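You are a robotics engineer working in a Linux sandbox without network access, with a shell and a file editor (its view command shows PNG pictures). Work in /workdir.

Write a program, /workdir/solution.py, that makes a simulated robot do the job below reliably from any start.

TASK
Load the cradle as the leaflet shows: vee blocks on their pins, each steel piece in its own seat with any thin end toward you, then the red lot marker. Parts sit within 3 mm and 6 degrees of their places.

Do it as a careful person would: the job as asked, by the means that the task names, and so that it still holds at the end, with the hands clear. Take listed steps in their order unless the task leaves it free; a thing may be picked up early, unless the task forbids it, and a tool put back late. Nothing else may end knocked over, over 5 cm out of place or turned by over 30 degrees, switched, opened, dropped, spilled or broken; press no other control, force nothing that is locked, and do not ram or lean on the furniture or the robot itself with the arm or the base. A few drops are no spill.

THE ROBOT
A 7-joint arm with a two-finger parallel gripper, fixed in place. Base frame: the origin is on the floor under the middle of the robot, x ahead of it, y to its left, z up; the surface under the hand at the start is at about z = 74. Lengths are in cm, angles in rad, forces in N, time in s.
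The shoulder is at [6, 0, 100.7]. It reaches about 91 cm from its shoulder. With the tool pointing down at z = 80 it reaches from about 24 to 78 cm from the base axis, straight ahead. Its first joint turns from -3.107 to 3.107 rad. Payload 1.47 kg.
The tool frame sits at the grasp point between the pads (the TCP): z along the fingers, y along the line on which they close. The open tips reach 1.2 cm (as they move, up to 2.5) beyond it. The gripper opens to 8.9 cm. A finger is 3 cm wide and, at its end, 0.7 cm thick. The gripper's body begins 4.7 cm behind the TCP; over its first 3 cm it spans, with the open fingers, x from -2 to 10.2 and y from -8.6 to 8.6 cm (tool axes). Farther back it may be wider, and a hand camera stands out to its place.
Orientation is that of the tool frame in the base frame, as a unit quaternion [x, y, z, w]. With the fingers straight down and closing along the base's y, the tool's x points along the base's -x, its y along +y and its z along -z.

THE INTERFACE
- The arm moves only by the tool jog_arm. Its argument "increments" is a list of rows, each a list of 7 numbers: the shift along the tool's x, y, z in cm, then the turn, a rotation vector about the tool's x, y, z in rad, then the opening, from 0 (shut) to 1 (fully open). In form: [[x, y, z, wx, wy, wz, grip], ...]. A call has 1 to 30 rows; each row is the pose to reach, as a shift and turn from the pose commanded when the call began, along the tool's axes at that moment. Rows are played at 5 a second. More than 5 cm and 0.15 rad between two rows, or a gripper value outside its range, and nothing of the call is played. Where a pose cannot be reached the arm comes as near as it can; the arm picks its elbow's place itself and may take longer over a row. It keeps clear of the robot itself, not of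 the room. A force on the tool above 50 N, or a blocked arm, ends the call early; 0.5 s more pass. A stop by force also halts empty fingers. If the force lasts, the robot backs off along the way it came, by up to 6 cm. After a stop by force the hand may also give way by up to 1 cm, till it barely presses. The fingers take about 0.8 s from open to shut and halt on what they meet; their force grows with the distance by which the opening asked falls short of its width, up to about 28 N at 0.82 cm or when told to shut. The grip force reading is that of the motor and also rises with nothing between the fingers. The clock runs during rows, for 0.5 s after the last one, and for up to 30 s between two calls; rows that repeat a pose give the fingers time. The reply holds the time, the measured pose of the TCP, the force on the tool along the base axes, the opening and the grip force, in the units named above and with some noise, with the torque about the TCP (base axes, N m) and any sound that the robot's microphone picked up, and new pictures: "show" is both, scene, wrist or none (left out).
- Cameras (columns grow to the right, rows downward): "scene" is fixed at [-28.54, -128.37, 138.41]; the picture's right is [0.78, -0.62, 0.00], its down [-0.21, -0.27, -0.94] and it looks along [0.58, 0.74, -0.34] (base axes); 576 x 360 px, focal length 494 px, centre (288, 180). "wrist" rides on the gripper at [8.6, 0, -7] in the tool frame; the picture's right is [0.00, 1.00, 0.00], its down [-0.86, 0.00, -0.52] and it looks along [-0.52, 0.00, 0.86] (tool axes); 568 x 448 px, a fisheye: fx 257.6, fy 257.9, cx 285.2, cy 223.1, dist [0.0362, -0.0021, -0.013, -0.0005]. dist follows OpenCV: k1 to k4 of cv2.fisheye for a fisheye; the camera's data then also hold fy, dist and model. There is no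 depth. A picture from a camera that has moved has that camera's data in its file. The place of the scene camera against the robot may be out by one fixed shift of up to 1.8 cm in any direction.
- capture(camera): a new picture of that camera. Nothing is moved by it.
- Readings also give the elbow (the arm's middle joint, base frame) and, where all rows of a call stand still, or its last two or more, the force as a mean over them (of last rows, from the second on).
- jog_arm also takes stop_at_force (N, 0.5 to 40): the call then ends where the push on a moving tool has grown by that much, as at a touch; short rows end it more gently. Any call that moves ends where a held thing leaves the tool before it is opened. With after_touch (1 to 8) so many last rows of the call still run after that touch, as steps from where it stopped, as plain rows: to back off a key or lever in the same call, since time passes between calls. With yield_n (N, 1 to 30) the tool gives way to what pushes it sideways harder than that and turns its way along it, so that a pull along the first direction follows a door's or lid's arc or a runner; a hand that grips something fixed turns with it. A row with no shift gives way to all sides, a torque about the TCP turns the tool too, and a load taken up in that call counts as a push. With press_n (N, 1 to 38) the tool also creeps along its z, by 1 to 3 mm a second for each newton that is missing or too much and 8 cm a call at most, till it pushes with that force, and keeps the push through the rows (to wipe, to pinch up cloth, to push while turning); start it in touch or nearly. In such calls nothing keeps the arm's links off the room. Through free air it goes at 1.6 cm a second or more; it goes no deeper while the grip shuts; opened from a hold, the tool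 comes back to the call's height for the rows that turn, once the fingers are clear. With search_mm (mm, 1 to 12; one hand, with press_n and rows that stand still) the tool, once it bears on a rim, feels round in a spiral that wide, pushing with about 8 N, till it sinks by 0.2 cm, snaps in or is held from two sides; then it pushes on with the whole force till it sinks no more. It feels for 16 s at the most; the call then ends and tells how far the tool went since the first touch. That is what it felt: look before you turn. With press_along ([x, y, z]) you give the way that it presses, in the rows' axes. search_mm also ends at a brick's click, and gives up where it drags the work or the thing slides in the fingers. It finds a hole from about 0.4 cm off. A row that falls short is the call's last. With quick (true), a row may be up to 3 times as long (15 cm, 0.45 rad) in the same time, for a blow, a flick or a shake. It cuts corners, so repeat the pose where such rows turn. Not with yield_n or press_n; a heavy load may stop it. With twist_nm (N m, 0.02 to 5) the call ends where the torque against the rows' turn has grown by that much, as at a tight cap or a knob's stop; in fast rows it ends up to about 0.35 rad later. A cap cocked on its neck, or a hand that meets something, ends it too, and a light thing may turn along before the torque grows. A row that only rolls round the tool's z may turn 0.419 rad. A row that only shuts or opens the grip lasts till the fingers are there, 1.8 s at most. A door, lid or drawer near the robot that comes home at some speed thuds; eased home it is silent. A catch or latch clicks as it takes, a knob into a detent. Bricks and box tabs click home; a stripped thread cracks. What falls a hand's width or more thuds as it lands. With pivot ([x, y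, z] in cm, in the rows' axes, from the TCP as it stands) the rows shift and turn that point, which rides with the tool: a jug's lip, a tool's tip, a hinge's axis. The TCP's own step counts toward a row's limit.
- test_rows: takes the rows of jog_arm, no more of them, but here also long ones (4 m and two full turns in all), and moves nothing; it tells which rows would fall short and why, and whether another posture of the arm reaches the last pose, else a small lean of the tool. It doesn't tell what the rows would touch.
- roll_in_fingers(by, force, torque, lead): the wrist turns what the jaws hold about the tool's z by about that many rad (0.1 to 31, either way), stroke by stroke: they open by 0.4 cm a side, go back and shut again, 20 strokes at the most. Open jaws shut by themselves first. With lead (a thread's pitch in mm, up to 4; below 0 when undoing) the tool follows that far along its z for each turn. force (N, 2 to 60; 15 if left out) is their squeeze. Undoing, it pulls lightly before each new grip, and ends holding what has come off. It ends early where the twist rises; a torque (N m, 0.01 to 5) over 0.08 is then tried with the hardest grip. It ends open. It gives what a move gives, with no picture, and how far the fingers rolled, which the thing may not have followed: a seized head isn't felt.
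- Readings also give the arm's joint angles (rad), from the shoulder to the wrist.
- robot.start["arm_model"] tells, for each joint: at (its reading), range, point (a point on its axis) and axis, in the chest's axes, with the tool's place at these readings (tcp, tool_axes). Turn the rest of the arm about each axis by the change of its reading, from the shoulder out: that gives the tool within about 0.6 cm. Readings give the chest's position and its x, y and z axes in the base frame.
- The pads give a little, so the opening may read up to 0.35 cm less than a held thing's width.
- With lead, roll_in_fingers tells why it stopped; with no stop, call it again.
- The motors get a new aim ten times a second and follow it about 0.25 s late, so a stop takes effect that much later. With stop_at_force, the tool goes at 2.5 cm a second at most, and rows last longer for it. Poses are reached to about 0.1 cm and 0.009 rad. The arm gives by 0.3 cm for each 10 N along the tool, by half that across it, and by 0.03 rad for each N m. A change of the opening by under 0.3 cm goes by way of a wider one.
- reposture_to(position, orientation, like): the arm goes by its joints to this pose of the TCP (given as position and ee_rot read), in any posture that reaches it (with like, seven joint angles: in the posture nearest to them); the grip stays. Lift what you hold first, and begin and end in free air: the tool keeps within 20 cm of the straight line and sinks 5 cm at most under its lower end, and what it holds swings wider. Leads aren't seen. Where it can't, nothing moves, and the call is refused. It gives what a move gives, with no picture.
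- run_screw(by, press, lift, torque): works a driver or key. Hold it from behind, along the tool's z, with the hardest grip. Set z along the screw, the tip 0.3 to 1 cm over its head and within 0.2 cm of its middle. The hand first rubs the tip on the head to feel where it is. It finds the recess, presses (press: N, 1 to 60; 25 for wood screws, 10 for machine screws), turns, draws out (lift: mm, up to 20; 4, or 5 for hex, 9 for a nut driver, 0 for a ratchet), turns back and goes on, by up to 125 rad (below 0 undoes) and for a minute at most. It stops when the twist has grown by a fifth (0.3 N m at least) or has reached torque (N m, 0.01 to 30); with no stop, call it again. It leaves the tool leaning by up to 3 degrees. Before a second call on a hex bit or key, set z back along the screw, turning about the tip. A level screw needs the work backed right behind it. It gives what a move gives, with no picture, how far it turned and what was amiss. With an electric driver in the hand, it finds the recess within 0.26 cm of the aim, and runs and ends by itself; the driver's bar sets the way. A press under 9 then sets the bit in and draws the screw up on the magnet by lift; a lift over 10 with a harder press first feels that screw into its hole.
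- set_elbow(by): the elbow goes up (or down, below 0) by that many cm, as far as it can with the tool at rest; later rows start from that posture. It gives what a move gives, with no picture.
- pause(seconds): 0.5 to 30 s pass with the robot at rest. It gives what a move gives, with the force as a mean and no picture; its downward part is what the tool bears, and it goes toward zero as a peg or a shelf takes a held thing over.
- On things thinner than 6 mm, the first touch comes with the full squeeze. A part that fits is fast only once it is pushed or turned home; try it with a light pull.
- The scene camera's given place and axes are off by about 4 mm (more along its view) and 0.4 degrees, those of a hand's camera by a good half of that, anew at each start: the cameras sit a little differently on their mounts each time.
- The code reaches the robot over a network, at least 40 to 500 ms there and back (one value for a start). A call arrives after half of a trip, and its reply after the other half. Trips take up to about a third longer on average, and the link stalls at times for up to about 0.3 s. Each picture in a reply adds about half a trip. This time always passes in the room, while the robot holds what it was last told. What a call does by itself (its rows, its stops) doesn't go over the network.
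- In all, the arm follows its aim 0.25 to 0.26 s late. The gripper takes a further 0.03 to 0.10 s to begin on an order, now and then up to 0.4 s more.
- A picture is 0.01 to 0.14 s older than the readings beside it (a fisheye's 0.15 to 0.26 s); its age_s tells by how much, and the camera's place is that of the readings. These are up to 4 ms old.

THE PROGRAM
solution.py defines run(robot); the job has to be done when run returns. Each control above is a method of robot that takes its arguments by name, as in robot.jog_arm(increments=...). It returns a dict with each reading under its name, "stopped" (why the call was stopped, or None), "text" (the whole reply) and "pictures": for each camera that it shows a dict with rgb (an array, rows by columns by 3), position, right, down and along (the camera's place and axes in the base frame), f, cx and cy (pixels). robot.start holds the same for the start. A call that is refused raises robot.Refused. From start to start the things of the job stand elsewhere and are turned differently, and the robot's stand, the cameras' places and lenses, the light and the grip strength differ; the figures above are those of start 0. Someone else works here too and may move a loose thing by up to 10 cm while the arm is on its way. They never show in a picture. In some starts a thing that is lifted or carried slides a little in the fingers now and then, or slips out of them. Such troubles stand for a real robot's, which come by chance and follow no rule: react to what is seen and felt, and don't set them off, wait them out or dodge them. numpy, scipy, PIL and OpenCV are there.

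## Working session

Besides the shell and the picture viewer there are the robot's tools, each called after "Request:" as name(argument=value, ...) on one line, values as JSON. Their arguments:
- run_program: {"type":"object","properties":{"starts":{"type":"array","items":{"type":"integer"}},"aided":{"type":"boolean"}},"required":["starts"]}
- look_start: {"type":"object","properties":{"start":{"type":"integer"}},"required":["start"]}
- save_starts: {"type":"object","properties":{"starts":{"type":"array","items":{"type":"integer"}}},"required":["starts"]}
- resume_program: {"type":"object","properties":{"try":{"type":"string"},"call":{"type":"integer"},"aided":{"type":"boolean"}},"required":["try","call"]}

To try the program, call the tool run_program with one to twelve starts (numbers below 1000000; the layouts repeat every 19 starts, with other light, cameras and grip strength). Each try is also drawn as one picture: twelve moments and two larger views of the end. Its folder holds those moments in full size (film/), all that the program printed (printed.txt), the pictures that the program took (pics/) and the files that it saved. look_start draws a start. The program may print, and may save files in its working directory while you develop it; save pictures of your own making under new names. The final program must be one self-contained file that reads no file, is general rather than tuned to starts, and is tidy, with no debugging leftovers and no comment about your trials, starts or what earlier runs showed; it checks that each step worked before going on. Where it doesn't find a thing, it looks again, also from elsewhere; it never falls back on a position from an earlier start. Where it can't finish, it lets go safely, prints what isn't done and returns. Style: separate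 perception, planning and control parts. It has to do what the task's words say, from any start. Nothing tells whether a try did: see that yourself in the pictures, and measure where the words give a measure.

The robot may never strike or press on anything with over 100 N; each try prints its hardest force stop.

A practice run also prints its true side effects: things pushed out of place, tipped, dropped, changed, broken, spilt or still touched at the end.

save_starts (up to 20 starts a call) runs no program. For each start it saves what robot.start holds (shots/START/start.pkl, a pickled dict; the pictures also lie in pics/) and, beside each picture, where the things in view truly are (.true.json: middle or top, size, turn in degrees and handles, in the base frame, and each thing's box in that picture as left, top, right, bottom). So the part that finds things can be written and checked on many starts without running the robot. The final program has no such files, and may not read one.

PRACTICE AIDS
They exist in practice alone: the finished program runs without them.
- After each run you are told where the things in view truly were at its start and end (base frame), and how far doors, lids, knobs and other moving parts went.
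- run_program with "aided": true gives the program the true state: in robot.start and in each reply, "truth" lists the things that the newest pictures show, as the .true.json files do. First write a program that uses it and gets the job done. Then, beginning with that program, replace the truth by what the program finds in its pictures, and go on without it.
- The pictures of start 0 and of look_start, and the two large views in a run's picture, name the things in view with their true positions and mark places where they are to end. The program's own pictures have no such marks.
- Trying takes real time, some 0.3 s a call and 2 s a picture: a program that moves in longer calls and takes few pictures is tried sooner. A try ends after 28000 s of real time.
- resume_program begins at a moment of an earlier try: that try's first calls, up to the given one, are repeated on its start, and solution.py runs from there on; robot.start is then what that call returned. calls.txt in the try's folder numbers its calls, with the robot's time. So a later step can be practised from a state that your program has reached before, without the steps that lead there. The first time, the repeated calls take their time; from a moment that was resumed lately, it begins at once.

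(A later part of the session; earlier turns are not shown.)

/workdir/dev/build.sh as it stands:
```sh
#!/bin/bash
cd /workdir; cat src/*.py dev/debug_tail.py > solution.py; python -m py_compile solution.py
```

```bash
cd /workdir && cat src/3_plan.py
```

```text
# =============================================================================
# Planning: reach, clearance, paths, viewpoints and grasps
# =============================================================================

SHOULDER = np.array([6.0, 0.0, 100.7])
CAMERA_MOUNT = np.array([8.6, 0.0, -7.0])
DOWN = np.diag([1.0, -1.0, -1.0])
FULLY_OPEN = 8.9
STAND_OFF, TOW_RISE, ROLL_LENGTH = 7.0, 2.2, 1.1
EASY, DOUBTFUL, MOST_COST = 2.5, 5.5, 45.0  # costs of grasps
DETOUR = 6.0  # the cost of setting a part down on the way
MOST_STRETCH, MOST_TILT, MOST_TWIST = 64.6, np.radians(66), np.radians(160)


def to_polar(tool):
    """A tool pose as bearing, radius, height, two tilts and the twist of the wrist."""
    x, y, _ = tool.p - SHOULDER
    bearing = np.arctan2(y, x)
    R = turn(-bearing * Z) @ tool.R @ DOWN
    tilt = swing(Z, R[:, 2])
    twist = turn(-tilt) @ R
    return np.array([bearing, np.hypot(x, y), tool.p[2], tilt[0], tilt[1], np.arctan2(twist[1, 0], twist[0, 0])])


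def from_polar(bearing, radius, height, tilt_x, tilt_y, twist):
    R = turn(bearing * Z)
    return Pose(SHOULDER * [1, 1, 0] + R @ [radius, 0, height], R @ turn([tilt_x, tilt_y, 0]) @ turn(twist * Z) @ DOWN)


def tilt_of(tool):
    return np.arccos(np.clip(-tool.R[2, 2], -1, 1))


def wrist_point(tool):
    """The wrist joint as seen from the shoulder."""
    return tool.apply(7.6 * unit(tool.local(SHOULDER) * [1, 1, 0]) - 24.7 * Z) - SHOULDER


def stretch(tool):
    return np.linalg.norm(wrist_point(tool))


def wrist_bend(tool):
    """The sine of the hand's downward bend from the forearm; near zero the wrist flips over."""
    upper_arm, forearm, crook = 29.8, 35.1, 0.222
    wrist, length = wrist_point(tool), stretch(tool)
    angle = np.arccos(np.clip((forearm ** 2 + length ** 2 - upper_arm ** 2) / (2 * forearm * length), -1, 1))
    return tool.R[:, 2] @ turn((angle + crook + np.pi / 2) * unit(np.cross(Z, wrist))) @ unit(wrist)


def reachable(tool):
    return (12 < stretch(tool) < MOST_STRETCH and tilt_of(tool) < MOST_TILT and wrist_bend(tool) > 0.12
            and abs(to_polar(tool)[5]) < MOST_TWIST)


def box_surface(corners, spacing):
    low, high = corners.min(0), corners.max(0)
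    points = grid(*(np.linspace(a, b, int(np.ceil((b - a) / spacing)) + 1) for a, b in zip(low, high))).reshape(-1, 3)
    return points[(np.isclose(points, low) | np.isclose(points, high)).any(1)]


@lru_cache(maxsize=None)
def hand_points(opening):
    """Points on the fingers and, with a centimetre to spare, on the linkage, camera and wrist."""
    half = 7.2 + 0.27 * opening
    bulk = (box((-3, 3), (-half, half), (-13, -3.7)), box((2, 11.2), (-5, 5), (-14, -3.7)),
            box((-5.5, 5.5), (-6, 6), (-30, -8)))
    fingers = [box_surface(b, spacing) for b, spacing in zip(finger_boxes(opening), (0.5, 0.6, 1.0) * 2)]
    return np.vstack(fingers + [box_surface(b, spacing) for b, spacing in zip(bulk, (2, 2, 4))])


def body_points(body):
    """Points spread over a part's surface, in the frame in which its pose is given."""
    rings = [ring(radius, z, 8) for z0, z1, radius in body.solid.steps for z in np.arange(z0, z1, 1.0)]
    return body.pose.apply(np.vstack([body.solid.edges[::2, :3]] + rings))


def clearance(points, bodies, enough=1.5):
    """The least distance from the points to the bodies, counted up to enough."""
    least = enough
    for body in bodies:
        near = points[np.linalg.norm(points - body.middle, axis=1) < body.solid.radius + enough]
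        near = near[near[:, 2] < body.corners[:, 2].max() + enough] if len(near) else near
        if len(near):
            least = min(least, float(body.distance(near).min()))
    return least


def free_space(scene, points, bodies):
    """The clearance from the bodies, the bench and the sides of the work area."""
    _, y, z = scene.cradle.pose.local(points).T
    return min(clearance(points, bodies), z.min(), y[z < 28].min(initial=0) - WORK_AREA[1][0] + 2)


def straight(start, goal, step=3.0):
    """Poses along a straight move."""
    shift, rotation = goal.p - start.p, turn_vector(goal.R @ start.R.T)
    count = int(max(np.linalg.norm(shift) / step, np.linalg.norm(rotation) / 0.12)) + 1
    return [start.turned(t * rotation).shifted(t * shift) for t in np.arange(1, count + 1) / count]


def sweep(a, b, pace=1.0):
    """Poses along a move between two polar poses."""
    d = b - a
    length = np.linalg.norm([d[0] * max(a[1], b[1]), d[1], d[2]])
    angle = abs(d[0] + d[5]) + np.hypot(d[3], d[4]) + abs(d[0]) * max(np.hypot(*a[3:5]), np.hypot(*b[3:5]))
    count = int(np.ceil(max(length / (4.0 * pace), angle / 0.13) - 1e-3))
    return [from_polar(*(a + d * (i + 1) / count)) for i in range(count)]


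def plan_path(scene, start, twist, goal, opening, load=None):
    """The lowest clear path from start, where the wrist has that twist, to goal, or None.

    load is a held Body in the tool frame; it is carried slowly, and turned before it gets near the goal.
    """
    a, b = to_polar(start), to_polar(goal)
    a[5] += 2 * np.pi * np.round((twist - a[5]) / (2 * np.pi))
    if scene is None:
        return sweep(a, b) + [goal]
    pace = 0.6 if load else 1.0
    points = np.vstack([hand_points(round(opening, 1))] + ([body_points(load)] if load else []))
    ends = [max(pose.p[2], scene.height + 5.2 - (points @ pose.R[2]).min()) for pose in (start, goal)]
    for rise, pull in sorted(product((0, 1, 2, 3.5, 5, 8, 13, 20, 28), (0, 5, 12, 22)), key=lambda way: way[0] + way[1] / 2):
        up, over = a.copy(), b.copy()
        up[2], over[2] = np.maximum(ends, min(ends) + rise)
        for q in (up, over):
            q[1] -= max(stretch(from_polar(*q)) - MOST_STRETCH, 0)
        first, last = (np.r_[q[0], max(q[1] - pull, min(q[1], 32)), q[2:]] for q in (up, over))
        turned = first + 0.25 * (last - first)
        turned[5] = np.clip(last[5] + last[0] - turned[0], -MOST_TWIST, MOST_TWIST)
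        stops = [up, first] + [turned] * bool(load) + [last, over]
        cruise = [pose for pair in zip(stops, stops[1:]) for pose in sweep(*pair, pace)]
        checks = [pose for pair in zip([from_polar(*up)] + cruise, cruise) for pose in straight(*pair, 2.0)]
        if all(stretch(pose) < MOST_STRETCH + 0.2 and free_space(scene, pose.apply(points), scene.bodies()) > 0.9 for pose in checks):
            return sweep(a, up, pace) + cruise + sweep(over, b, pace) + [goal]
    return None


def viewpoint(scene, eye, twist=0.0):
    """A tool pose within reach and clear of things from which the camera looks down from at or near eye."""
    bearing, radius = to_polar(Pose(eye, DOWN))[:2]
    for back, tilt in product(np.arange(0, 45, 1.5), (0.0, 0.2) if twist else (0.45, 0.6, 0.3, 0.15, 0.0)):
        tool = from_polar(bearing, max(radius - back, 32), eye[2] + back / 5, 0, -tilt, twist)
        tool = tool.shifted(-tool.R @ CAMERA_MOUNT)
        if stretch(tool) < 63 and wrist_bend(tool) > 0.25 and is_free(scene, tool, FULLY_OPEN):
            break
    return tool


def is_free(scene, tool, opening):
    return reachable(tool) and free_space(scene, tool.apply(hand_points(opening)), scene.bodies()) > 1.2


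def pinches(body):
    """The ways to take a body between the pads: (cost, point, closing direction, approach, width)."""
    pose, axis = body.pose, body.pose.R[:, 2]
    if body.kind in BLOCKS:
        sides = [(abs(x) + up, [x, 0, 1.25 + up], Y, 2.0) for x, up in product((0, -0.8, 0.8, -1.6, 1.6), (0, 0.6))]
        sides += [(2 + abs(y) + up, [0, y, 1.25 + up], X, 4.4) for y, up in product((0, -0.8, 0.8), (0, 0.7))]
        sides += [(4, body.solid.middle - 0.07 * Z, Z, 2 * body.solid.middle[2] - 0.14)]
        for cost, point, closing, width in sides:
            closing = pose.R @ closing
            if abs(closing[2]) < 0.75:
                yield cost, pose.apply(point), closing, unit(closing * closing[2] - Z), width
    elif abs(axis[2]) > 0.9:
        for closing in ring(1, 0, 24)[:12] @ pose.R.T:
            yield 0, body.middle + (3 if body.kind in RODS else -0.5) * Z, closing, -axis * np.sign(axis[2]), diameter(body.kind)
    else:
        shifts = (0, 0.7, 1.6, 2.5, 3.5, 4.5, 6.0) if body.kind in RODS else (0, 0.5)
        for shift, roll in product(np.unique(np.outer(shifts, (-1, 1))), np.radians((0, -10, 10, -20, 20, -32, 32))):
            place = balance_point(body.kind) + shift
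            if abs(place) < 5.6:
                width = 2 * max(radius for z0, z1, radius in body.solid.steps if z0 - 1.7 < place < z1 + 1.7)
                closing = turn(roll * axis) @ unit(np.cross(axis, Z))
                cost = np.interp(abs(shift), (0, 0.7, 1.6, 6), (0, 1, 3.5, 5.5)) + 2.5 * abs(roll)
                yield cost, pose.apply(place * Z), closing, np.cross(axis, closing), width


def to_balance(load):
    """The shift in the tool frame that brings a rod's centre of mass to where the pads press; None if it is near."""
    if load.kind not in RODS or abs(load.pose.R[0, 2]) < 0.4:
        return None
    places = np.arange(-6.5, 6.5, 0.1)
    across, _, along = load.pose.apply(places[:, None] * Z).T
    outside = np.maximum(np.abs(across) - 1.5, along - finger_reach(diameter(load.kind)))
    length = places[outside < max(outside.min(), 0) + 0.03].mean() - balance_point(load.kind)
    return length * load.pose.R[:, 2] if abs(length) > 0.95 else None


def in_tool(body, tool):
    """A body as seen from the tool; a round one is rolled so that its y is the fingers'."""
    pose = tool.inverse() @ body.pose
    if body.kind not in BLOCKS:
        pose = Pose(pose.p, pose.R @ turn(np.arctan2(-pose.R[1, 0], pose.R[1, 1]) * Z))
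    return Body(body.kind, pose)


def squeezed(body, tool, planned):
    """A body in the tool frame after the pads have pushed it to their middle and turned it square to them."""
    pose = in_tool(body, tool).pose
    pose = pose.turned(swing(pose.R @ planned.pose.R[1], Y), about=Y * pose.apply(planned.pose.local(2 * Z)) + 2 * Z)
    return Body(body.kind, pose.shifted(-Y * pose.apply(body.solid.middle)))


def symmetries(kind):
    spins = [turn(angle * Z) for angle in np.radians(np.arange(0, 360, 30 if kind is MARKER else 180))]
    return spins + [turn(np.pi * Y) @ R for R in spins if kind in (DARK, BRIGHT)]


Release = namedtuple("Release", "cost tool opening")
Grasp = namedtuple("Grasp", "cost part tool opening width load release seat", defaults=[None])


def plan_release(scene, tool, width, bodies, margin):
    """The Release at a tool pose if the hand can get there and let go, else None."""
    if reachable(tool) and reachable(tool.shifted(5 * Z)):
        for gap, cost in ((1.4, 0), (0.6, 1)):
            points = np.vstack([hand_points(round(width + gap, 1)), hand_points(round(width, 1))])
            if min(free_space(scene, tool.apply(points) + up * Z, bodies) for up in (0, 2)) > margin:
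                return Release(cost + 3 * tilt_of(tool) ** 2 + ramp(stretch(tool), 61, 64), tool, width + gap)
    return None


def plan_seating(scene, load, width, seat, but=None, margin=-0.1):
    """The best Release that leaves a held part in its seat, or None."""
    place, options = scene.place(seat), []
    if clearance(body_points(Body(load.kind, place)), [b for b in scene.loose if b is not but]) < 0:
        return None
    for R in symmetries(load.kind):
        release = plan_release(scene, place @ Pose(R=R) @ load.pose.inverse(), width, scene.bodies(but), margin)
        if release:
            best_side = scene.cradle.pose.R[:, 0 if load.kind in RODS else 1]
            options.append(release._replace(cost=release.cost + 0.15 * (1 - release.tool.R[:, 0] @ best_side)))
    return min(options, key=lambda option: option.cost, default=None)


def parking_spots(scene, but=None):
    """Free spots of the bench within easy reach, the roomiest first."""
    spots = scene.cradle.pose.apply(grid(np.arange(*WORK_AREA[0], 2), np.arange(-44, 45, 2), [0]).reshape(-1, 3))
    radius = np.linalg.norm((spots - SHOULDER)[:, :2], axis=1)
    spots = spots[(radius > 30) & (radius < 67)]
    room = np.min([b.distance(spots + 0.3 * Z) for b in scene.bodies(but)] + [[scene.inside_bench(p) - 3 for p in spots]], 0)
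    best = []
    while room.max() > 3 and len(best) < 10:
        best.append(spots[room.argmax()])
        room[np.linalg.norm(spots - best[-1], axis=1) < 8] = 0
    return best


def ways_to_rest(kind):
    """(cost, turn) of each way in which a part can rest on the bench; the cost is that of the turning still to do."""
    on_end, on_side = ([turn(s * np.pi / 2 * axis) for s in (-1, 1)] for axis in (Y, X))
    if kind in RODS:
        return [(0, R) for R in on_end]
    return [(0, np.eye(3))] + [(12, R) for R in on_end + on_side * (kind in BLOCKS)] + [(22, turn(np.pi * X))]


def can_be_righted(body, bodies):
    """Whether the hand has room to lean far over toward the top of a lying part."""
    top = body.pose.R[:, 2] if abs(body.pose.R[2, 2]) < 0.5 else body.pose.R[:, 0]
    side = np.cross(top, Z)
    tools = [Pose(body.middle, np.c_[top, side, -Z]).turned(-lean * side) @ Pose(-back * Z, turn(twist * Z))
             for (lean, twist), back in product(((np.pi / 6, 0), (np.pi / 3, np.pi)), (2.5, 2.5 + STAND_OFF))]
    return all(map(reachable, tools)) and all(clearance(tool.apply(hand_points(6.6)), bodies) > 1 for tool in tools)


def plan_parking(scene, load, width, spots, but=None, margin=-0.2, limit=np.inf):
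    """A Release that sets a held part down on the bench, upright if the hand can turn that far, or None."""
    bodies = scene.bodies(but)
    for cost, rest in ways_to_rest(load.kind):
        if cost > limit or tilt_of(Pose(R=rest @ load.pose.R.T)) > MOST_TILT:
            continue
        for spot in spots:
            parked = [resting(load.kind, turn(yaw * Z) @ rest, spot) for yaw in np.radians(np.arange(0, 360, 30))]
            tools = [(body.pose @ load.pose.inverse(), body) for body in parked]
            if tools[0][0].apply(hand_points(round(width, 1)))[:, 2].min() < scene.height + margin:
                break
            for tool, body in sorted(tools, key=lambda pair: awkwardness(pair[0])):
                if clearance(body_points(body), bodies, 3) > 2 and (cost == 0 or can_be_righted(body, bodies)):
                    release = plan_release(scene, tool, width, bodies, margin)
                    if release:
                        return release._replace(cost=release.cost + cost)
    return None


def awkwardness(tool):
    """A cost for twisting the wrist, stretching the arm and leaning the fingers toward the robot."""
    _, _, _, _, inward, twist = to_polar(tool)
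    return 0.04 * twist ** 2 + 1.5 * ramp(stretch(tool), 60, 64) + 2 * max(inward, 0) + tilt_of(tool)


def fit_fingers(scene, body, point, R, width, skew):
    """(cost, tool, opening): how deep and how wide the fingers best go around a point, or None."""
    soft = [b for b in scene.loose if b is not body]
    hard = [b for b in scene.bodies(body) if b not in soft]
    span = width / np.cos(skew) + 3 * abs(np.tan(skew))
    depths = np.array([0.75, 0.45, 0.2, 0.0, -0.2, -0.45, -0.75])
    if body.kind in RODS:  # a corner of a pitched finger reaches deeper than its middle
        depth_costs = np.interp(depths + abs(R[:, 2] @ body.pose.R[:, 2]), (-0.2, -0.1, 0.1, 0.3, 0.5, 0.75), (40, 16, 8, 3, 0.8, 0))
    else:
        across, _, along = Pose(point, R).local(body_points(body)).T
        depth_costs = np.interp(depths - along[np.abs(across) < 1.5].min(), (0.3, 0.45, 0.7, 1.15), (40, 5, 1.5, 0))
    depth_costs += 0.6 * (depths[0] - depths)
    best = None
    for (depth, depth_cost), (gap, gap_cost) in product(zip(depths, depth_costs), ((2.2, 0), (1.2, 0.4), (0.6, 1.2))):
        if best and depth_cost + gap_cost >= best[0]:
            continue
        tool, opening = Pose(point + (depth - finger_reach(width)) * R[:, 2], R), round(min(span + gap, FULLY_OPEN), 1)
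        shut = tool.apply(hand_points(round(width, 1)))
        if shut[:, 2].min() < scene.height + 0.2 or max(stretch(tool), stretch(tool @ Pose(-STAND_OFF * Z))) > MOST_STRETCH:
            continue
        points = np.vstack([shut] + [tool.apply(hand_points(opening) - back * Z) for back in (0, 3, STAND_OFF)])
        room = free_space(scene, points, hard)
        if room < -1.2:
            return None
        if room > 0.05:
            beside = clearance(points, soft)
            cost = depth_cost + gap_cost + 2 * ramp(min(clearance(points, hard), beside), 0.5, 0) + 12 * ramp(beside, 0.1, -0.8)
            if beside > -0.8 and (best is None or cost < best[0]):
                best = cost, tool, opening
    return best


def best_grasp(scene, body, sequel, bias, limit):
    """The cheapest Grasp under a limit, or None.

    sequel(tool, load, width, budget) plans its Release; bias(tool) is an extra cost.
    """
    pitches = np.radians((0, -12, 12, -22, 22, -30, 30, -36, 36, -45, 45, -56, 56, -62, 62))
    ways = [(pinch[0] + 1.5 * abs(pitch) + (10 if body.kind in RODS else 4) * abs(skew), pinch, side, pitch, skew)
            for pinch, side, pitch, skew in product(pinches(body), (1, -1), pitches, np.radians((0, -15, 15, -28, 28)))
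            if skew == 0 or (body.kind is not MARKER and pinch[4] < 3.1)]
    best = None
    for cost, (_, point, closing, approach, width), side, pitch, skew in sorted(ways, key=lambda way: way[0]):
        if cost >= limit:
            break
        approach = turn(pitch * closing) @ approach
        R = turn(skew * Z) @ np.c_[np.cross(side * closing, approach), side * closing, approach]
        rough = Pose(point - 2.6 * R[:, 2], R)
        if not reachable(rough):
            continue
        cost += awkwardness(rough) + bias(rough)
        fingers = cost < limit and fit_fingers(scene, body, point, R, width, skew)
        if not fingers or cost + fingers[0] >= limit:
            continue
        cost, tool, opening = cost + fingers[0], *fingers[1:]
        load = in_tool(body, tool.turned(-skew * Z, point))
        release = sequel(tool, load, width, limit - cost)
        if release and cost + release.cost < limit:
            limit = cost + release.cost
            best = Grasp(limit, body, tool, opening, width, load, release)
    return best


def can_tow(scene, rod, tool, load, shift):
    """Whether a held rod has room to be drawn along by that shift, and the fingers to take it again."""
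    bodies = scene.bodies(rod)
    walls = [b for b in bodies if b is not scene.board]
    touching = min(clearance(body_points(rod), walls), 0.5) - 0.2
    return (clearance(tool.apply(body_points(load) + shift), walls) > touching
            and reachable((tool @ Pose(shift)).shifted(TOW_RISE * Z))
            and clearance(tool.apply(hand_points(diameter(rod.kind) + 0.6)), bodies) > 0)


def plan_lift(scene, body, seat, bias, limit):
    """The Grasp that brings a body to its seat, directly or by way of the bench; with no seat, aside.

    A rod that is pinched far from its centre of mass is first towed along its axis and pinched again.
    """
    spots = parking_spots(scene, body) if limit > DETOUR else []

    def set_down(tool, load, width, budget):
        shift = to_balance(load)
        if shift is not None:
            if not can_tow(scene, body, tool, load, shift):
                return None
            load, width = Body(load.kind, load.pose.shifted(shift)), diameter(load.kind)
        release = seat and plan_seating(scene, load, width, seat, body, 0.15)
        if release or budget < DETOUR:
            return release
        release = plan_parking(scene, load, width, spots, body, 0.15, budget - DETOUR)
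        return release and release._replace(cost=release.cost + DETOUR)

    return best_grasp(scene, body, set_down, bias, limit)


def plan_roll(scene, rod, seat, bias, limit):
    """A Grasp with no load that rolls a rod away from what hems it in, with the shut fingers on its back, or None."""
    rest, best = scene.without(rod), None
    touching = min(clearance(body_points(rod), rest.bodies()), 0.0) - 0.12
    across = unit(np.cross(rod.pose.R[:, 2], Z))
    for way in (across, -across):
        rolled = Body(rod.kind, rod.pose.shifted(ROLL_LENGTH * way))
        lift = clearance(body_points(rolled), rest.bodies()) > touching and plan_lift(rest, rolled, seat, bias, limit - 3)
        for place, side in product((0, -2, 2), (1, -1)) if lift else ():
            back = rod.pose.apply((balance_point(rod.kind) + place) * Z) + diameter(rod.kind) / 2 * Z
            tool = Pose(back + finger_reach(0) * Z + 0.2 * way, np.c_[side * way, np.cross(side * way, Z), -Z])
            release = plan_release(scene, tool.shifted(2 * ROLL_LENGTH * way), 0, rest.bodies(), 0.05)
            cost = lift.cost + 1 + 0.2 * abs(place) + awkwardness(tool) + bias(tool)
            if release and cost < limit and plan_release(scene, tool, 0, rest.bodies(), 0.05):
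                best, limit = Grasp(cost, rod, tool, 0.3, 0, None, release), cost
    return best


def plan_grasp(scene, body, seat, avoid=(), keep=None, limit=MOST_COST):
    """The best Grasp to get a body on its way to a seat, or None.

    Tool poses like those in avoid cost extra, and so do those unlike keep.
    """
    def bias(tool):
        repeats = sum(np.linalg.norm(t.p - tool.p) < 2 and np.linalg.norm(t.R - tool.R) < 0.35 for t in avoid)
        return 2.5 * repeats + (min(np.linalg.norm(keep.R - tool.R), 1.0) if keep else 0)

    grasp = plan_lift(scene, body, seat, bias, limit)
    cost = grasp.cost if grasp else limit
    if body.kind in RODS and cost > DOUBTFUL + DETOUR * (seat is None):
        grasp = plan_roll(scene, body, seat, bias, cost) or grasp
    return grasp and grasp._replace(seat=seat)


def plan_pick(scene, parts, seat, avoid):
    """The Grasp of the first of the parts that is easy to take, else of the easiest, or of one that is in its way."""
    best = None
    for part in parts:
        best = plan_grasp(scene, part, seat, avoid, limit=best.cost if best else MOST_COST) or best
        if best and best.cost < EASY:
            return best
    part, cost = (best.part, best.cost) if best else (parts[0], MOST_COST)
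    needed = np.vstack([body_points(part), body_points(Body(seat.kind, scene.place(seat)))])
    for other in scene.loose if cost > DETOUR else ():
        if other is not part and clearance(needed, [other], 4) < 4:
            aside = plan_grasp(scene, other, None, avoid, limit=cost + DETOUR)
            if aside and plan_grasp(scene.without(other), part, seat, avoid, limit=cost - 5):
                return aside
    return best
```

```bash
cd /workdir && cat src/4_control.py src/5_job.py; cat dev/debug_tail.py
```

```text
# =============================================================================
# Control: moving the arm and the fingers
# =============================================================================


class Mishap(Exception):
    """A step did not go as planned."""


class Arm:
    """Plays tool poses on the robot and keeps track of the pose that was last commanded."""

    def __init__(self, robot):
        self.robot = robot
        self._read(robot.start)
        self.camera = Camera(robot.start["pictures"]["wrist"], self.tool)
        self.aim, self.grip = self.tool, FULLY_OPEN

    def _read(self, reply):
        self.reply, self.opening, self.joints = reply, reply["opening"], reply["joint angles"]
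        self.tool = Pose(reply["position"], Rotation.from_quat(reply["ee_rot"]).as_matrix())

    @property
    def twist(self):
        return -self.joints[6]

    def _play(self, poses, **options):
        """One call of the robot; True if it ran to its end."""
        rows = [np.r_[self.aim.local(pose.p), turn_vector(self.aim.R.T @ pose.R), self.grip / FULLY_OPEN].tolist()
                for pose in poses]
        self._read(self.robot.jog_arm(increments=rows, **options))
        goal, stopped = poses[-1], bool(self.reply["stopped"])
        off_place = stopped or np.linalg.norm(self.tool.p - goal.p) > 1.0
        off_angle = np.linalg.norm(turn_vector(self.tool.R @ goal.R.T)) > (0.006 if stopped else 0.035)
        if (off_angle or np.linalg.norm(self.tool.p - goal.p) > 0.5) and "as much as" not in str(self.reply["stopped"]) and "left" not in str(self.reply["stopped"]): log("  off", self.tool.p - goal.p, turn_vector(self.tool.R @ goal.R.T), self.opening, (self.reply["stopped"] or str(self.joints))[:70])
        self.aim = Pose(self.tool.p if off_place else goal.p, self.tool.R if off_angle else goal.R)
        return not (off_place or off_angle)

    def follow(self, path, look=False):
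        """Move through free air; with look, return the View from the end of the path."""
        path = path + path[-1:] * look
        while path:
            poses, path = path[:24], path[24:]
            if not self._play(poses, **({"show": "wrist"} if look and not path else {})):
                raise Mishap((self.reply["stopped"] or "a move fell short").split(";")[0])
        if np.linalg.norm(self.tool.p - self.aim.p) > 0.4:  # in free air the tool is where it is commanded
            self.aim = Pose(self.tool.p, self.aim.R)
        return View(self.reply["pictures"]["wrist"], self.camera, self.tool, self.opening) if look else None

    def look(self):
        return self.follow([self.aim], look=True)

    def move(self, goal, look=False):
        return self.follow(straight(self.aim, goal, 2.0) + [goal], look)

    def settle(self, goal, tolerance):
        """Correct the aim till the measured position is over the goal's."""
        for _ in range(4):
            error = goal.p - self.tool.p
            if np.linalg.norm(error[:2]) < tolerance and abs(error[2]) < 0.2:
                break
            self.move(self.aim.shifted(0.8 * error))

    def slide(self, goal, force, step):
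        """Move straight to the goal or till something pushes back; True if something did."""
        step = max(step, np.linalg.norm(goal.p - self.aim.p) / 28)
        return not self._play(straight(self.aim, goal, step), stop_at_force=force)

    def probe(self, shift, force, step):
        return self.slide(self.aim.shifted(shift), force, step)

    def feel_for_pins(self):
        """Press down lightly and spiral till the held part sinks; a last touch takes the strain off the arm."""
        if not self._play([self.aim] * 5, press_n=9, search_mm=5, press_along=(-Z @ self.aim.R).tolist()):
            log("  text", self.reply["text"][-160:].replace("\n", " "))
        if not self.reply["stopped"]:
            self.probe(-0.8 * Z, 2, 0.1)

    def set_fingers(self, opening):
        self.grip = min(opening, FULLY_OPEN)
        return self._play([self.aim] * 3)

    def raise_elbow(self):
        self._read(self.robot.set_elbow(by=20))


# =============================================================================
# The job
# =============================================================================

BENCH_HEIGHT = 74.0
SURVEY = ((-10, -36), (6, -33), (-8, -12), (-8, 8), (6, 30), (-10, 32))  # camera places around the cradle
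ATTEMPTS = 14


class Job:
    def __init__(self, robot):
        self.arm, self.scene = Arm(robot), None
        self.load, self.grasp = None, None  # the held part, in the tool frame, and how it was taken
        self.handled = None  # where a part was last moved to or lost
        self.failed_grasps, self.searches = [], 0

    # --- moving and looking ---

    def go(self, goal, look=False):
        arm = self.arm
        path = plan_path(self.scene, arm.aim, arm.twist, goal, max(arm.grip, arm.opening), self.load)
        if path is None:
            raise Mishap("no clear path")
        return arm.follow(path, look)

    def look_from(self, eye, twist=0.0):
        self.arm.grip = FULLY_OPEN
        return self.go(viewpoint(self.scene, eye, twist), look=True)

    def look_over_bench(self):
        """Pictures of the whole bench, each time from somewhat other places."""
        shift = 5 * np.sin([2.0 * self.searches, 1.3 * self.searches])
        self.searches += 1
        return [self.look_from(self.scene.cradle.pose.apply([*(place + shift), 30])) for place in SURVEY]

    def look_at_cradle(self):
        places = (((-3, 15, 21), np.pi / 2), ((7, 0, 21), 0), ((-5, 0, 22), 0), ((3, -15, 21), -np.pi / 2))
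        return [self.look_from(self.scene.cradle.pose.apply(eye), twist) for eye, twist in places]

    def locate_cradle(self):
        arm = self.arm
        for radius, bearing in product((42, 52), (-0.1, 0.6, -0.7)):
            view = self.go(from_polar(bearing, radius, 100 + radius / 4, 0, -0.45, 0), look=True)
            arm.camera.bench_tint = bench_tint(view, BENCH_HEIGHT)
            cradle = find_cradle([view], BENCH_HEIGHT)
            if cradle:
                self.scene = Scene(cradle)
                self.scene.find_furniture([view])
                arm.raise_elbow()
                return view
        raise Mishap("the cradle is not in sight")

    def feel_height(self):
        """Correct the cradle's height by a light touch of the shut fingers on its bare end bar."""
        arm, cradle = self.arm, self.scene.cradle
        touch = Pose(cradle.pose.apply([0, -BAR_Y, RAIL_TOP + finger_reach(0)]), cradle.pose.R @ DOWN)
        arm.grip = 0.3
        self.go(touch.shifted(3.5 * Z))
        arm.probe(-2.3 * Z, 4, 0.4)
        if arm.probe(-2.5 * Z, 2.5, 0.1) and abs(arm.tool.p[2] - touch.p[2]) < 1.3:
            cradle.pose = cradle.pose.shifted((arm.tool.p[2] - touch.p[2]) * Z)
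            log("touch", arm.tool.p - touch.p)
        arm.move(arm.aim.shifted(3 * Z))

    def survey(self):
        """Find all things, and learn from them how the camera sits on the hand."""
        wide = [self.locate_cradle()] + self.look_over_bench()
        scene, camera = self.scene, self.arm.camera
        scene.find_furniture(wide)
        views = wide + self.look_at_cradle()
        scene.cradle = fit(scene.cradle, views, [], ON_BENCH, COARSE + FINE)
        self.feel_height()
        calibrate(camera, views, [scene.cradle], [], COARSE + FINE)
        scene.find_furniture(wide)
        scene.find_parts(wide)
        standing = [scene.cradle] + [b for b in scene.loose if b.kind in BLOCKS and b.pose.R[2, 2] > 0.9999]
        calibrate(camera, views, standing, [b for b in scene.screens() if b not in standing], FINE)
        log("survey", scene.cradle.pose.p, camera.error, [k.name for k in scene.missing()])

    def search(self, kind):
        """Look for missing parts: first where one was last handled, then all over the bench."""
        scene, views = self.scene, []
        if self.handled is not None:
            spot = np.r_[self.handled[:2], scene.height + 24]
            views = [self.look_from(spot + offset) for offset in ring(7, 0, 3)]
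            scene.refresh(views, spot - 24 * Z)
            scene.find_parts(views, (2.5, 5))
        if kind in scene.missing():
            views += self.look_over_bench()
            scene.find_furniture(views)
            scene.find_parts(views, (0, 2.5, 5))

    # --- picking up ---

    def choose(self, seat):
        """The Grasp to make next for a seat. A part that was dropped or set aside is taken before any other."""
        scene = self.scene
        if seat.kind in scene.missing() and (self.handled is not None or all(b.kind is not seat.kind for b in scene.loose)):
            self.search(seat.kind)
        near = scene.place(seat).p if self.handled is None else self.handled
        parts = sorted((b for b in scene.loose if b.kind is seat.kind), key=lambda b: np.linalg.norm(b.middle - near))
        if not parts:
            raise Mishap("none is in sight")
        grasp = plan_pick(scene, parts if self.handled is None else parts[:1], seat, self.failed_grasps)
        if grasp is None:
            scene.loose.remove(parts[0])
            self.handled = None
            raise Mishap("it cannot be grasped where it lies")
        return grasp

    def approach(self, grasp):
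        """Hover over a part, measure it from close by and return the Grasp planned anew."""
        arm, scene, part = self.arm, self.scene, grasp.part
        self.handled = part.middle
        hover = grasp.tool @ Pose(-STAND_OFF * Z)
        stops = [hover]
        if part.kind in RODS or not lies_flat(part, scene.height):
            sides = (hover.shifted(2 * Z) @ Pose([-2, side, 0]) for side in (-7, 7))
            stops = [tool for tool in sides if is_free(scene, tool, FULLY_OPEN)] + stops
        arm.grip = FULLY_OPEN if is_free(scene, hover, FULLY_OPEN) else grasp.opening
        views = [self.go(tool, look=True) for tool in stops]
        part = scene.measure(part, views)
        scene.refresh(views[-1:], self.handled, but=part)
        if part is None:
            raise Mishap("it is no longer where it was seen")
        grasp = plan_grasp(scene, part, grasp.seat, self.failed_grasps, keep=grasp.tool)
        if grasp is None:
            raise Mishap("it cannot be grasped where it lies")
        log("grasp", part.kind.name, round(grasp.cost, 1), to_polar(grasp.tool), grasp.opening, round(grasp.width, 2), "at", scene.cradle.pose.local(part.middle).round(1), "up", part.pose.R[2], "in", grasp.load and grasp.load.middle)
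        return grasp

    def line_up(self, grasp):
        arm = self.arm
        self.failed_grasps.append(grasp.tool)
        arm.grip = grasp.opening
        if np.linalg.norm(grasp.tool.R - arm.aim.R) > 0.3:
            self.go(grasp.tool @ Pose(-STAND_OFF * Z))
        above = grasp.tool @ Pose(-4.5 * Z)
        arm.move(above)
        arm.settle(above, 0.1 if grasp.cost > EASY else 0.3)

    def pick(self, grasp):
        arm, scene = self.arm, self.scene
        self.line_up(grasp)
        arm.probe(grasp.tool.p - arm.tool.p, 6, 0.45)
        if grasp.tool.local(arm.tool.p)[2] < -0.45:
            log("short", grasp.tool.local(arm.tool.p))
            raise Mishap("the fingers met something on the way down")
        part = scene.measure(grasp.part, [arm.look()])
        if part is None or np.linalg.norm(part.middle - grasp.part.middle) > 1.1:
            raise Mishap("it is not between the fingers")
        scene.loose.remove(part)
        self.pinch(grasp, squeezed(part, arm.tool, grasp.load))

    def pinch(self, grasp, load):
        arm = self.arm
        arm.set_fingers(0)
        log("shut", arm.opening, arm.reply["contact_force"], grasp.tool.local(arm.tool.p), arm.joints)
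        if not -0.4 < arm.opening - grasp.width < 0.25:
            raise Mishap("the fingers did not shut squarely on it")
        self.load, self.grasp = load, grasp

    # --- putting down ---

    def holds(self):
        return self.load is not None and self.arm.opening > self.grasp.width - 0.6

    def check_load(self, view, least=0.3):
        """Measure how the held part sits in the fingers now."""
        score, body = measure_held(Body(self.load.kind, view.tool @ self.load.pose), view, self.scene.screens())
        if not self.holds() or score < least:
            raise Mishap("it has slipped in the fingers")
        self.load, self.failed_grasps = in_tool(body, view.tool), []

    def try_lift(self):
        """Lift a rod a little, and put it back if it swings down in the fingers."""
        arm, before, start = self.arm, self.load, self.arm.aim
        failed = self.failed_grasps
        self.check_load(arm.move(start.shifted(3.5 * Z), look=True), 0.0)
        if misfit(self.load, before.pose)[1] > 0.3:
            arm.probe(-3.5 * Z, 5, 0.3)
            self.leave(Body(before.kind, start @ before.pose), self.grasp.width + 1.0)
            self.failed_grasps = failed + failed[-1:]
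            raise Mishap("it swings in the fingers")

    def let_go(self, opening):
        """Open the fingers, draw back and return the View from there."""
        self.arm.set_fingers(opening)
        self.load, self.handled = None, self.arm.tool.p
        return self.arm.move(self.arm.aim.shifted(3 * Z) @ Pose(-3 * Z), look=True)

    def leave(self, part, opening):
        """Let go of a part that stays loose, and note where it lies."""
        view = self.let_go(opening)
        self.scene.loose.append(part)
        self.scene.measure(part, [view])

    def tow(self, shift):
        """Draw a rod along by its raised end, slide the fingers back around it and pinch it at its centre of mass."""
        arm, start, kind = self.arm, self.arm.aim, self.load.kind
        arm.probe(TOW_RISE * Z, 15, 0.4)
        arm.probe(start.R @ shift, 10, 0.3)
        log("tow", arm.tool.p - start.p, arm.opening, arm.reply["stopped"])
        arm.probe((start.p[2] - arm.aim.p[2]) * Z, 6, 0.25)
        log("laid", arm.tool.p - start.p, arm.opening, arm.reply["contact_force"])
        self.load, load = None, Body(kind, self.load.pose.shifted(shift))
        arm.set_fingers(max(self.grasp.width, diameter(kind)) + 0.7)
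        arm.slide(start.shifted((arm.aim.p[2] - start.p[2]) * Z), 8, 0.3)
        arm.probe(0.6 * (start.p[2] - arm.aim.p[2]) * Z, 6, 0.3)
        self.pinch(self.grasp._replace(width=diameter(kind), load=load), load)

    def roll(self, grasp):
        """Set the shut fingers on a rod's back and roll it aside."""
        arm = self.arm
        self.line_up(grasp)
        arm.probe(-3.6 * Z, 4, 0.45)
        if not arm.probe(-1.6 * Z, 2.5, 0.1) or abs(arm.tool.p[2] - grasp.tool.p[2]) > 0.6:
            raise Mishap("the fingers did not come down on its back")
        log("touch", arm.tool.p - grasp.tool.p, arm.reply["contact_force"])
        arm.slide(Pose(np.r_[grasp.release.tool.p[:2], arm.aim.p[2] - 0.05], arm.aim.R), 15, 0.2)
        log("rolled", arm.tool.p - grasp.release.tool.p, arm.reply["contact_force"], arm.reply["stopped"])
        arm.move(arm.aim.shifted(4 * Z))
        self.scene.loose.remove(grasp.part)

    def park(self):
        """Set the held part down on a free spot, to take it anew."""
        arm, scene = self.arm, self.scene
        for checked in (False, True):
            spots, width = parking_spots(scene), self.grasp.width
            release = plan_parking(scene, self.load, width, spots) or plan_parking(scene, self.grasp.load, width, spots)
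            if release is None:
                raise Mishap("there is no room to set it down")
            drop = 3 + scene.height - release.tool.apply(self.load.corners)[:, 2].min()
            view = self.go(release.tool.shifted(max(drop, 3) * Z), look=not checked)
            if view:
                self.check_load(view, 0.0)
        arm.slide(release.tool.shifted(-1.5 * Z), 8 if self.load.kind in RODS else 5, 0.3)
        log("park", round(release.cost, 1), to_polar(release.tool), arm.tool.p - release.tool.p)
        spot = np.r_[arm.tool.apply(self.load.middle)[:2], scene.height]
        self.leave(resting(self.load.kind, release.tool.R @ self.load.pose.R, spot), release.opening)

    def lower_into(self, seat):
        """Bring the held part down in its seat. Returns the Release, or None if it did not go home."""
        arm, scene = self.arm, self.scene
        lift = (max(seat.pin, 0.9) + 0.5) * Z
        for _ in range(4):
            release = plan_seating(scene, self.load, self.grasp.width, seat)
            if release is None:
                break
            self.check_load(self.go(release.tool.shifted(lift + 1.3 * Z), look=True))
            release = plan_seating(scene, self.load, self.grasp.width, seat)
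            if release is None or np.linalg.norm(release.tool.R - arm.aim.R) > 0.15:
                continue
            arm.move(release.tool.shifted(lift))
            arm.settle(release.tool.shifted(lift), 0.09)
            arm.probe(-lift - 0.8 * Z, 8, 0.2)
            log("down", arm.tool.p - release.tool.p, arm.joints)
            if seat.pin and arm.tool.p[2] - release.tool.p[2] > 0.3 and self.holds():
                arm.feel_for_pins()
                log("felt", arm.tool.p - release.tool.p)
            if not self.holds():
                raise Mishap("it has slipped out of the fingers")
            if arm.tool.p[2] - release.tool.p[2] < (0.45 if seat.pin else 0.8) and self.is_home(seat):
                return release
        return None

    def is_home(self, seat):
        """Look at the held part where it rests; a steel piece is shifted along its vees if need be."""
        arm, place = self.arm, self.scene.place(seat)
        for _ in range(3):
            score, body = measure_seated(seat.kind, place, [arm.look()], self.scene.screens())
            error = place.p - body.pose.p
            log("home", round(score, 2), -error)
            if seat.pin or score < 0.3 or np.linalg.norm(error) < 0.1:
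                break
            over = arm.aim.shifted(0.5 * Z + 0.85 * error)
            arm.follow([arm.aim.shifted(0.5 * Z), over, over])
            arm.settle(over, 0.09)
            arm.probe(-1.1 * Z, 5, 0.2)
        return score > 0.3 and np.linalg.norm(error) < 0.35

    def confirm(self, seat, views, tolerance):
        """Record what the views show of a seat; True if its part sits well."""
        scene, place = self.scene, self.scene.place(seat)
        scene.seated.pop(seat, None)
        score, body = measure_seated(seat.kind, place, views, scene.screens())
        shift, angle = misfit(body, place)
        log("confirm", seat.name, round(score, 2), body.pose.p - place.p, round(angle, 3), "BAD" * int(score < 0.5 or shift > 0.2 or angle > 0.05))
        if score > 0.4 and shift < tolerance + 0.05 * bool(seat.pin) and angle < 0.09:
            scene.seated[seat] = body
        elif score > LIKELY:
            scene.loose.append(body)
        if seat not in scene.seated:
            self.handled = place.p
        return seat in scene.seated

    def fill(self, seat):
        grasp = self.approach(self.choose(seat))
        if grasp.load is None:
            return self.roll(grasp)
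        self.pick(grasp)
        if to_balance(grasp.load) is not None:
            self.tow(to_balance(grasp.load))
        if grasp.part.kind in RODS and grasp.cost > EASY:
            self.try_lift()
        release = grasp.seat and self.lower_into(seat)
        if not release:
            self.park()
        elif self.confirm(seat, [self.let_go(release.opening)], 0.19):
            self.handled = None

    def inspect(self):
        """Check the seated parts again from several sides; a piece that lies well vouches for its blocks."""
        scene, views, sound = self.scene, self.look_at_cradle(), set()
        for seat in reversed(SEATS):
            if seat in scene.seated and seat.pose.p[1] not in sound:
                if self.confirm(seat, views, 0.24) and seat.kind in RODS:
                    sound.add(seat.pose.p[1])

    # --- the whole ---

    def free_hand(self):
        """After a mishap: set down whatever is held and draw the hand back."""
        arm = self.arm
        if self.load and arm.opening > 1.0:
            try:
                return self.park()
            except Mishap:
                if self.load:
                    arm.probe((self.scene.height - arm.tool.p[2]) * Z, 5, 0.4)
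        if self.load:
            self.load, self.handled = None, arm.tool.p
        if arm.grip == 0:
            arm.set_fingers(arm.opening + 1.0)
        if self.scene and arm.tool.p[2] < self.scene.height + 11:
            arm.move(arm.aim.shifted(2 * Z) @ Pose(-4 * Z))

    def undone(self):
        return [seat for seat in SEATS if not self.scene or seat not in self.scene.seated]

    def step(self):
        """Do the next thing that is due; True once all is seen to be in place."""
        if self.scene is None:
            self.survey()
        elif self.undone():
            self.fill(self.undone()[0])
        if all(seat.kind is MARKER for seat in self.undone()):
            self.inspect()
        return not self.undone()

    def run(self):
        attempts, troubled = Counter(), False
        while True:
            task = next((f"{seat.kind.name} for {seat.name}" for seat in self.undone()), "final check")
            attempts[task] += 1
            log("==", task, self.arm.reply["time"])
            try:
                if troubled:
                    self.free_hand()
                troubled = False
                if attempts[task] <= ATTEMPTS and self.step():
                    print("The cradle is loaded.")
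                    return
            except (Mishap, self.arm.robot.Refused) as mishap:
                print(f"{task}: {mishap}")
                troubled = True
            if attempts[task] > ATTEMPTS:
                break
        print("Not done:", ", ".join(f"{seat.kind.name} for {seat.name}" for seat in self.undone()) or task)


def run(robot):
    Job(robot).run()


import pickle, time, builtins
np.set_printoptions(suppress=True, precision=2, linewidth=200)
SHOTS, LINES, JOB = [], [], []
def log(*a): LINES.append(f"[{len(SHOTS)}] " + " ".join(map(str, a)))
def print(*a): log("!!", *a)
_init = View.__init__
def _rec(self, picture, camera, tool, opening):
    _init(self, picture, camera, tool, opening)
    sc = JOB[0].scene
    SHOTS.append(({**picture, 'rgb': cv2.imencode('.png', picture['rgb'])[1]}, tool.p, tool.R, opening,
                  sc and ([(b.kind.name, b.pose.p, b.pose.R) for b in sc.loose], [(SEATS.index(s), b.pose.p, b.pose.R) for s, b in sc.seated.items() if s in SEATS]),
                  JOB[0].arm.reply.get("truth"), JOB[0].load and (JOB[0].load.kind.name, JOB[0].load.pose.p, JOB[0].load.pose.R)))
View.__init__ = _rec
_rd = Arm._read
def _read2(self, reply):
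    _rd(self, reply)
    if np.linalg.norm(reply["contact_force"]) > 15: log("  FORCE", reply["contact_force"])
    for k in reply:
        if "sound" in k or "heard" in k: log("  SOUND", reply[k])
Arm._read = _read2
def main(job): job.run()
def run(robot):
    job = Job(robot); JOB.append(job)
    try: main(job)
    finally:
        log('cpu', round(time.process_time()))
        open('log.txt', 'w').write("\n".join(LINES) + "\n")
        sc = job.scene
        pickle.dump((SHOTS, np.r_[job.arm.camera.error, job.arm.camera.mount.p, turn_vector(job.arm.camera.mount.R)], job.arm.camera.bench_tint, sc and [(b.kind.name, b.pose.p, b.pose.R) for b in sc.bodies()], sc and sc.bench), open('shots.pkl', 'wb'))
        builtins.print(sum("!!" in l for l in LINES) - 1, "mishaps;", [l for l in ["!!"] + LINES if "!!" in l][-1][:70])
```

```bash
cd /workdir && dev/build.sh && cat dev/mis.sh dev/acc.py && cat dev/exp3.py | head -60
```

```text
#!/bin/bash
# print only the attempts that did not go smoothly
for s in "$@"; do d=$(ls -d /workdir/runs/*_start$s | tail -1); echo "#### $d"; python - $d/log.txt <<'P'
import sys,re
L=open(sys.argv[1]).read().split('\n'); B=[]
for l in L:
    if '] == ' in l: B.append([])
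    l=re.sub(r' \[(-?\d+\.\d+, ){6}-?\d+\.\d+\]$','',l) if ' off ' not in l else l
    l=re.sub(r'; the commanded.*|; the comm.*| vee block| round blank| stepped blank|stopped in row ','',l); l=re.sub(r'-?0\. +(?=[ \]\-\d])|-?0\.(?=\])','0 ',l); l=re.sub(' +',' ',l); l=re.sub(r'!! .* for [^:]*: ','!! ',l)
    B[-1].append(l[:150])
name=lambda b: b[0].split('== ')[1].rsplit(' ',1)[0]
for i,b in enumerate(B):
    if i and (any(('!!' in l and 'is loaded' not in l) or 'FORCE' in l or '] tow ' in l for l in b) or (i+1<len(B) and name(B[i+1])==name(b))):
        b=[l for l in b if not (' confirm ' in l and sum(' confirm ' in m for m in b)>5 and 'BAD' not in l)]
        print('\n'.join(b))
P
done
from lib import *
import re
C={0:(59,-11),1:(59,-11),8:(59,-11),11:(59,-11),2:(49,-26),3:(49,-16),4:(59,-16),12:(59,-16),5:(44,19),6:(54,-21),9:(54,-21),7:(54,-11),10:(49,-21),16:(49,-21),13:(54,9),14:(64,-6),15:(54,-6),17:(53.04,23.35),18:(49,-11)}
for d in sorted(sum([glob.glob(f'/workdir/runs/{a}_*') for a in sys.argv[1:]],[])):
    s=int(d.split('start')[1]); shots,e,t,B,_=pickle.load(open(d+'/shots.pkl','rb')); c=np.r_[C[s%19],74]+[.06,0,0]
    L=open(d+'/log.txt').read(); out=f'{s:3d} cr{(B[0][1]-c).round(2)} felt{L.count("] felt")} '
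    for k in range(5):
        est=[float(x) for x in re.findall(rf'confirm seat {k+1} \S+ \[ *(\S+)',L)]
        tr=[t for sh in shots[-9:] for t in sh[5] or [] if ('blank' in t['name'] or 'shaft' in t['name']) and abs(t['centre'][1]-c[1]-SEAT_YS[k])<1 and abs(t['centre'][0]-c[0])<1]
        if tr and est: out+=f'| {tr[-1]["centre"][0]-c[0]-.15*(k==4):+.2f}: {est[0]:+.2f} {est[-1]:+.2f} '
    print(out)
def main(job):
    job.survey(); arm, sc = job.arm, job.scene
    def profile(top, depths, y, opening, half):
        R = sc.cradle.pose.R @ turn(np.pi / 2 * Z) @ DOWN
        job.go(Pose(sc.cradle.pose.apply([0, y, 12]), R)); arm.set_fingers(opening)
        for d in depths:
            c = Pose(sc.cradle.pose.apply([0, y, top - d + 2.5]), R)
            arm.probe(c.p - arm.aim.p, 5, 0.3); xs = []
            for s in (1, -1):
                arm.move(c); arm.settle(c, 0.1)
                arm.probe(s * 2.6 * X, 2.5, 0.1); xs.append(arm.tool.p[0]); f = arm.reply["contact_force"]; z = arm.tool.p[2] - c.p[2]
            arm.move(c)
            log("PROF", top, round(d - z, 2), arm.opening, "thick", round(half - (xs[0] - xs[1]) / 2 - arm.opening / 2, 2), f)
    profile(2.4, (0.2, 0.5, 0.9, 1.3, 1.7, 2.1), 0, 1.2, 3.05)
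    arm.move(arm.aim.shifted(8 * Z))
    s1 = SEATS[8]; s2 = SEATS[2]._replace(kind=HIGH)
    for s in (s1, s2):
        while s not in sc.seated:
            try: job.fill(s)
            except Mishap as m: print(m); job.free_hand()
    profile(5.69, (1.0, 2.0, 2.5, 3.0, 3.5, 4.0, 4.5, 5.0, 5.4), 1.5, 0.5, 3.2)
    arm.move(arm.aim.shifted(10 * Z))
```

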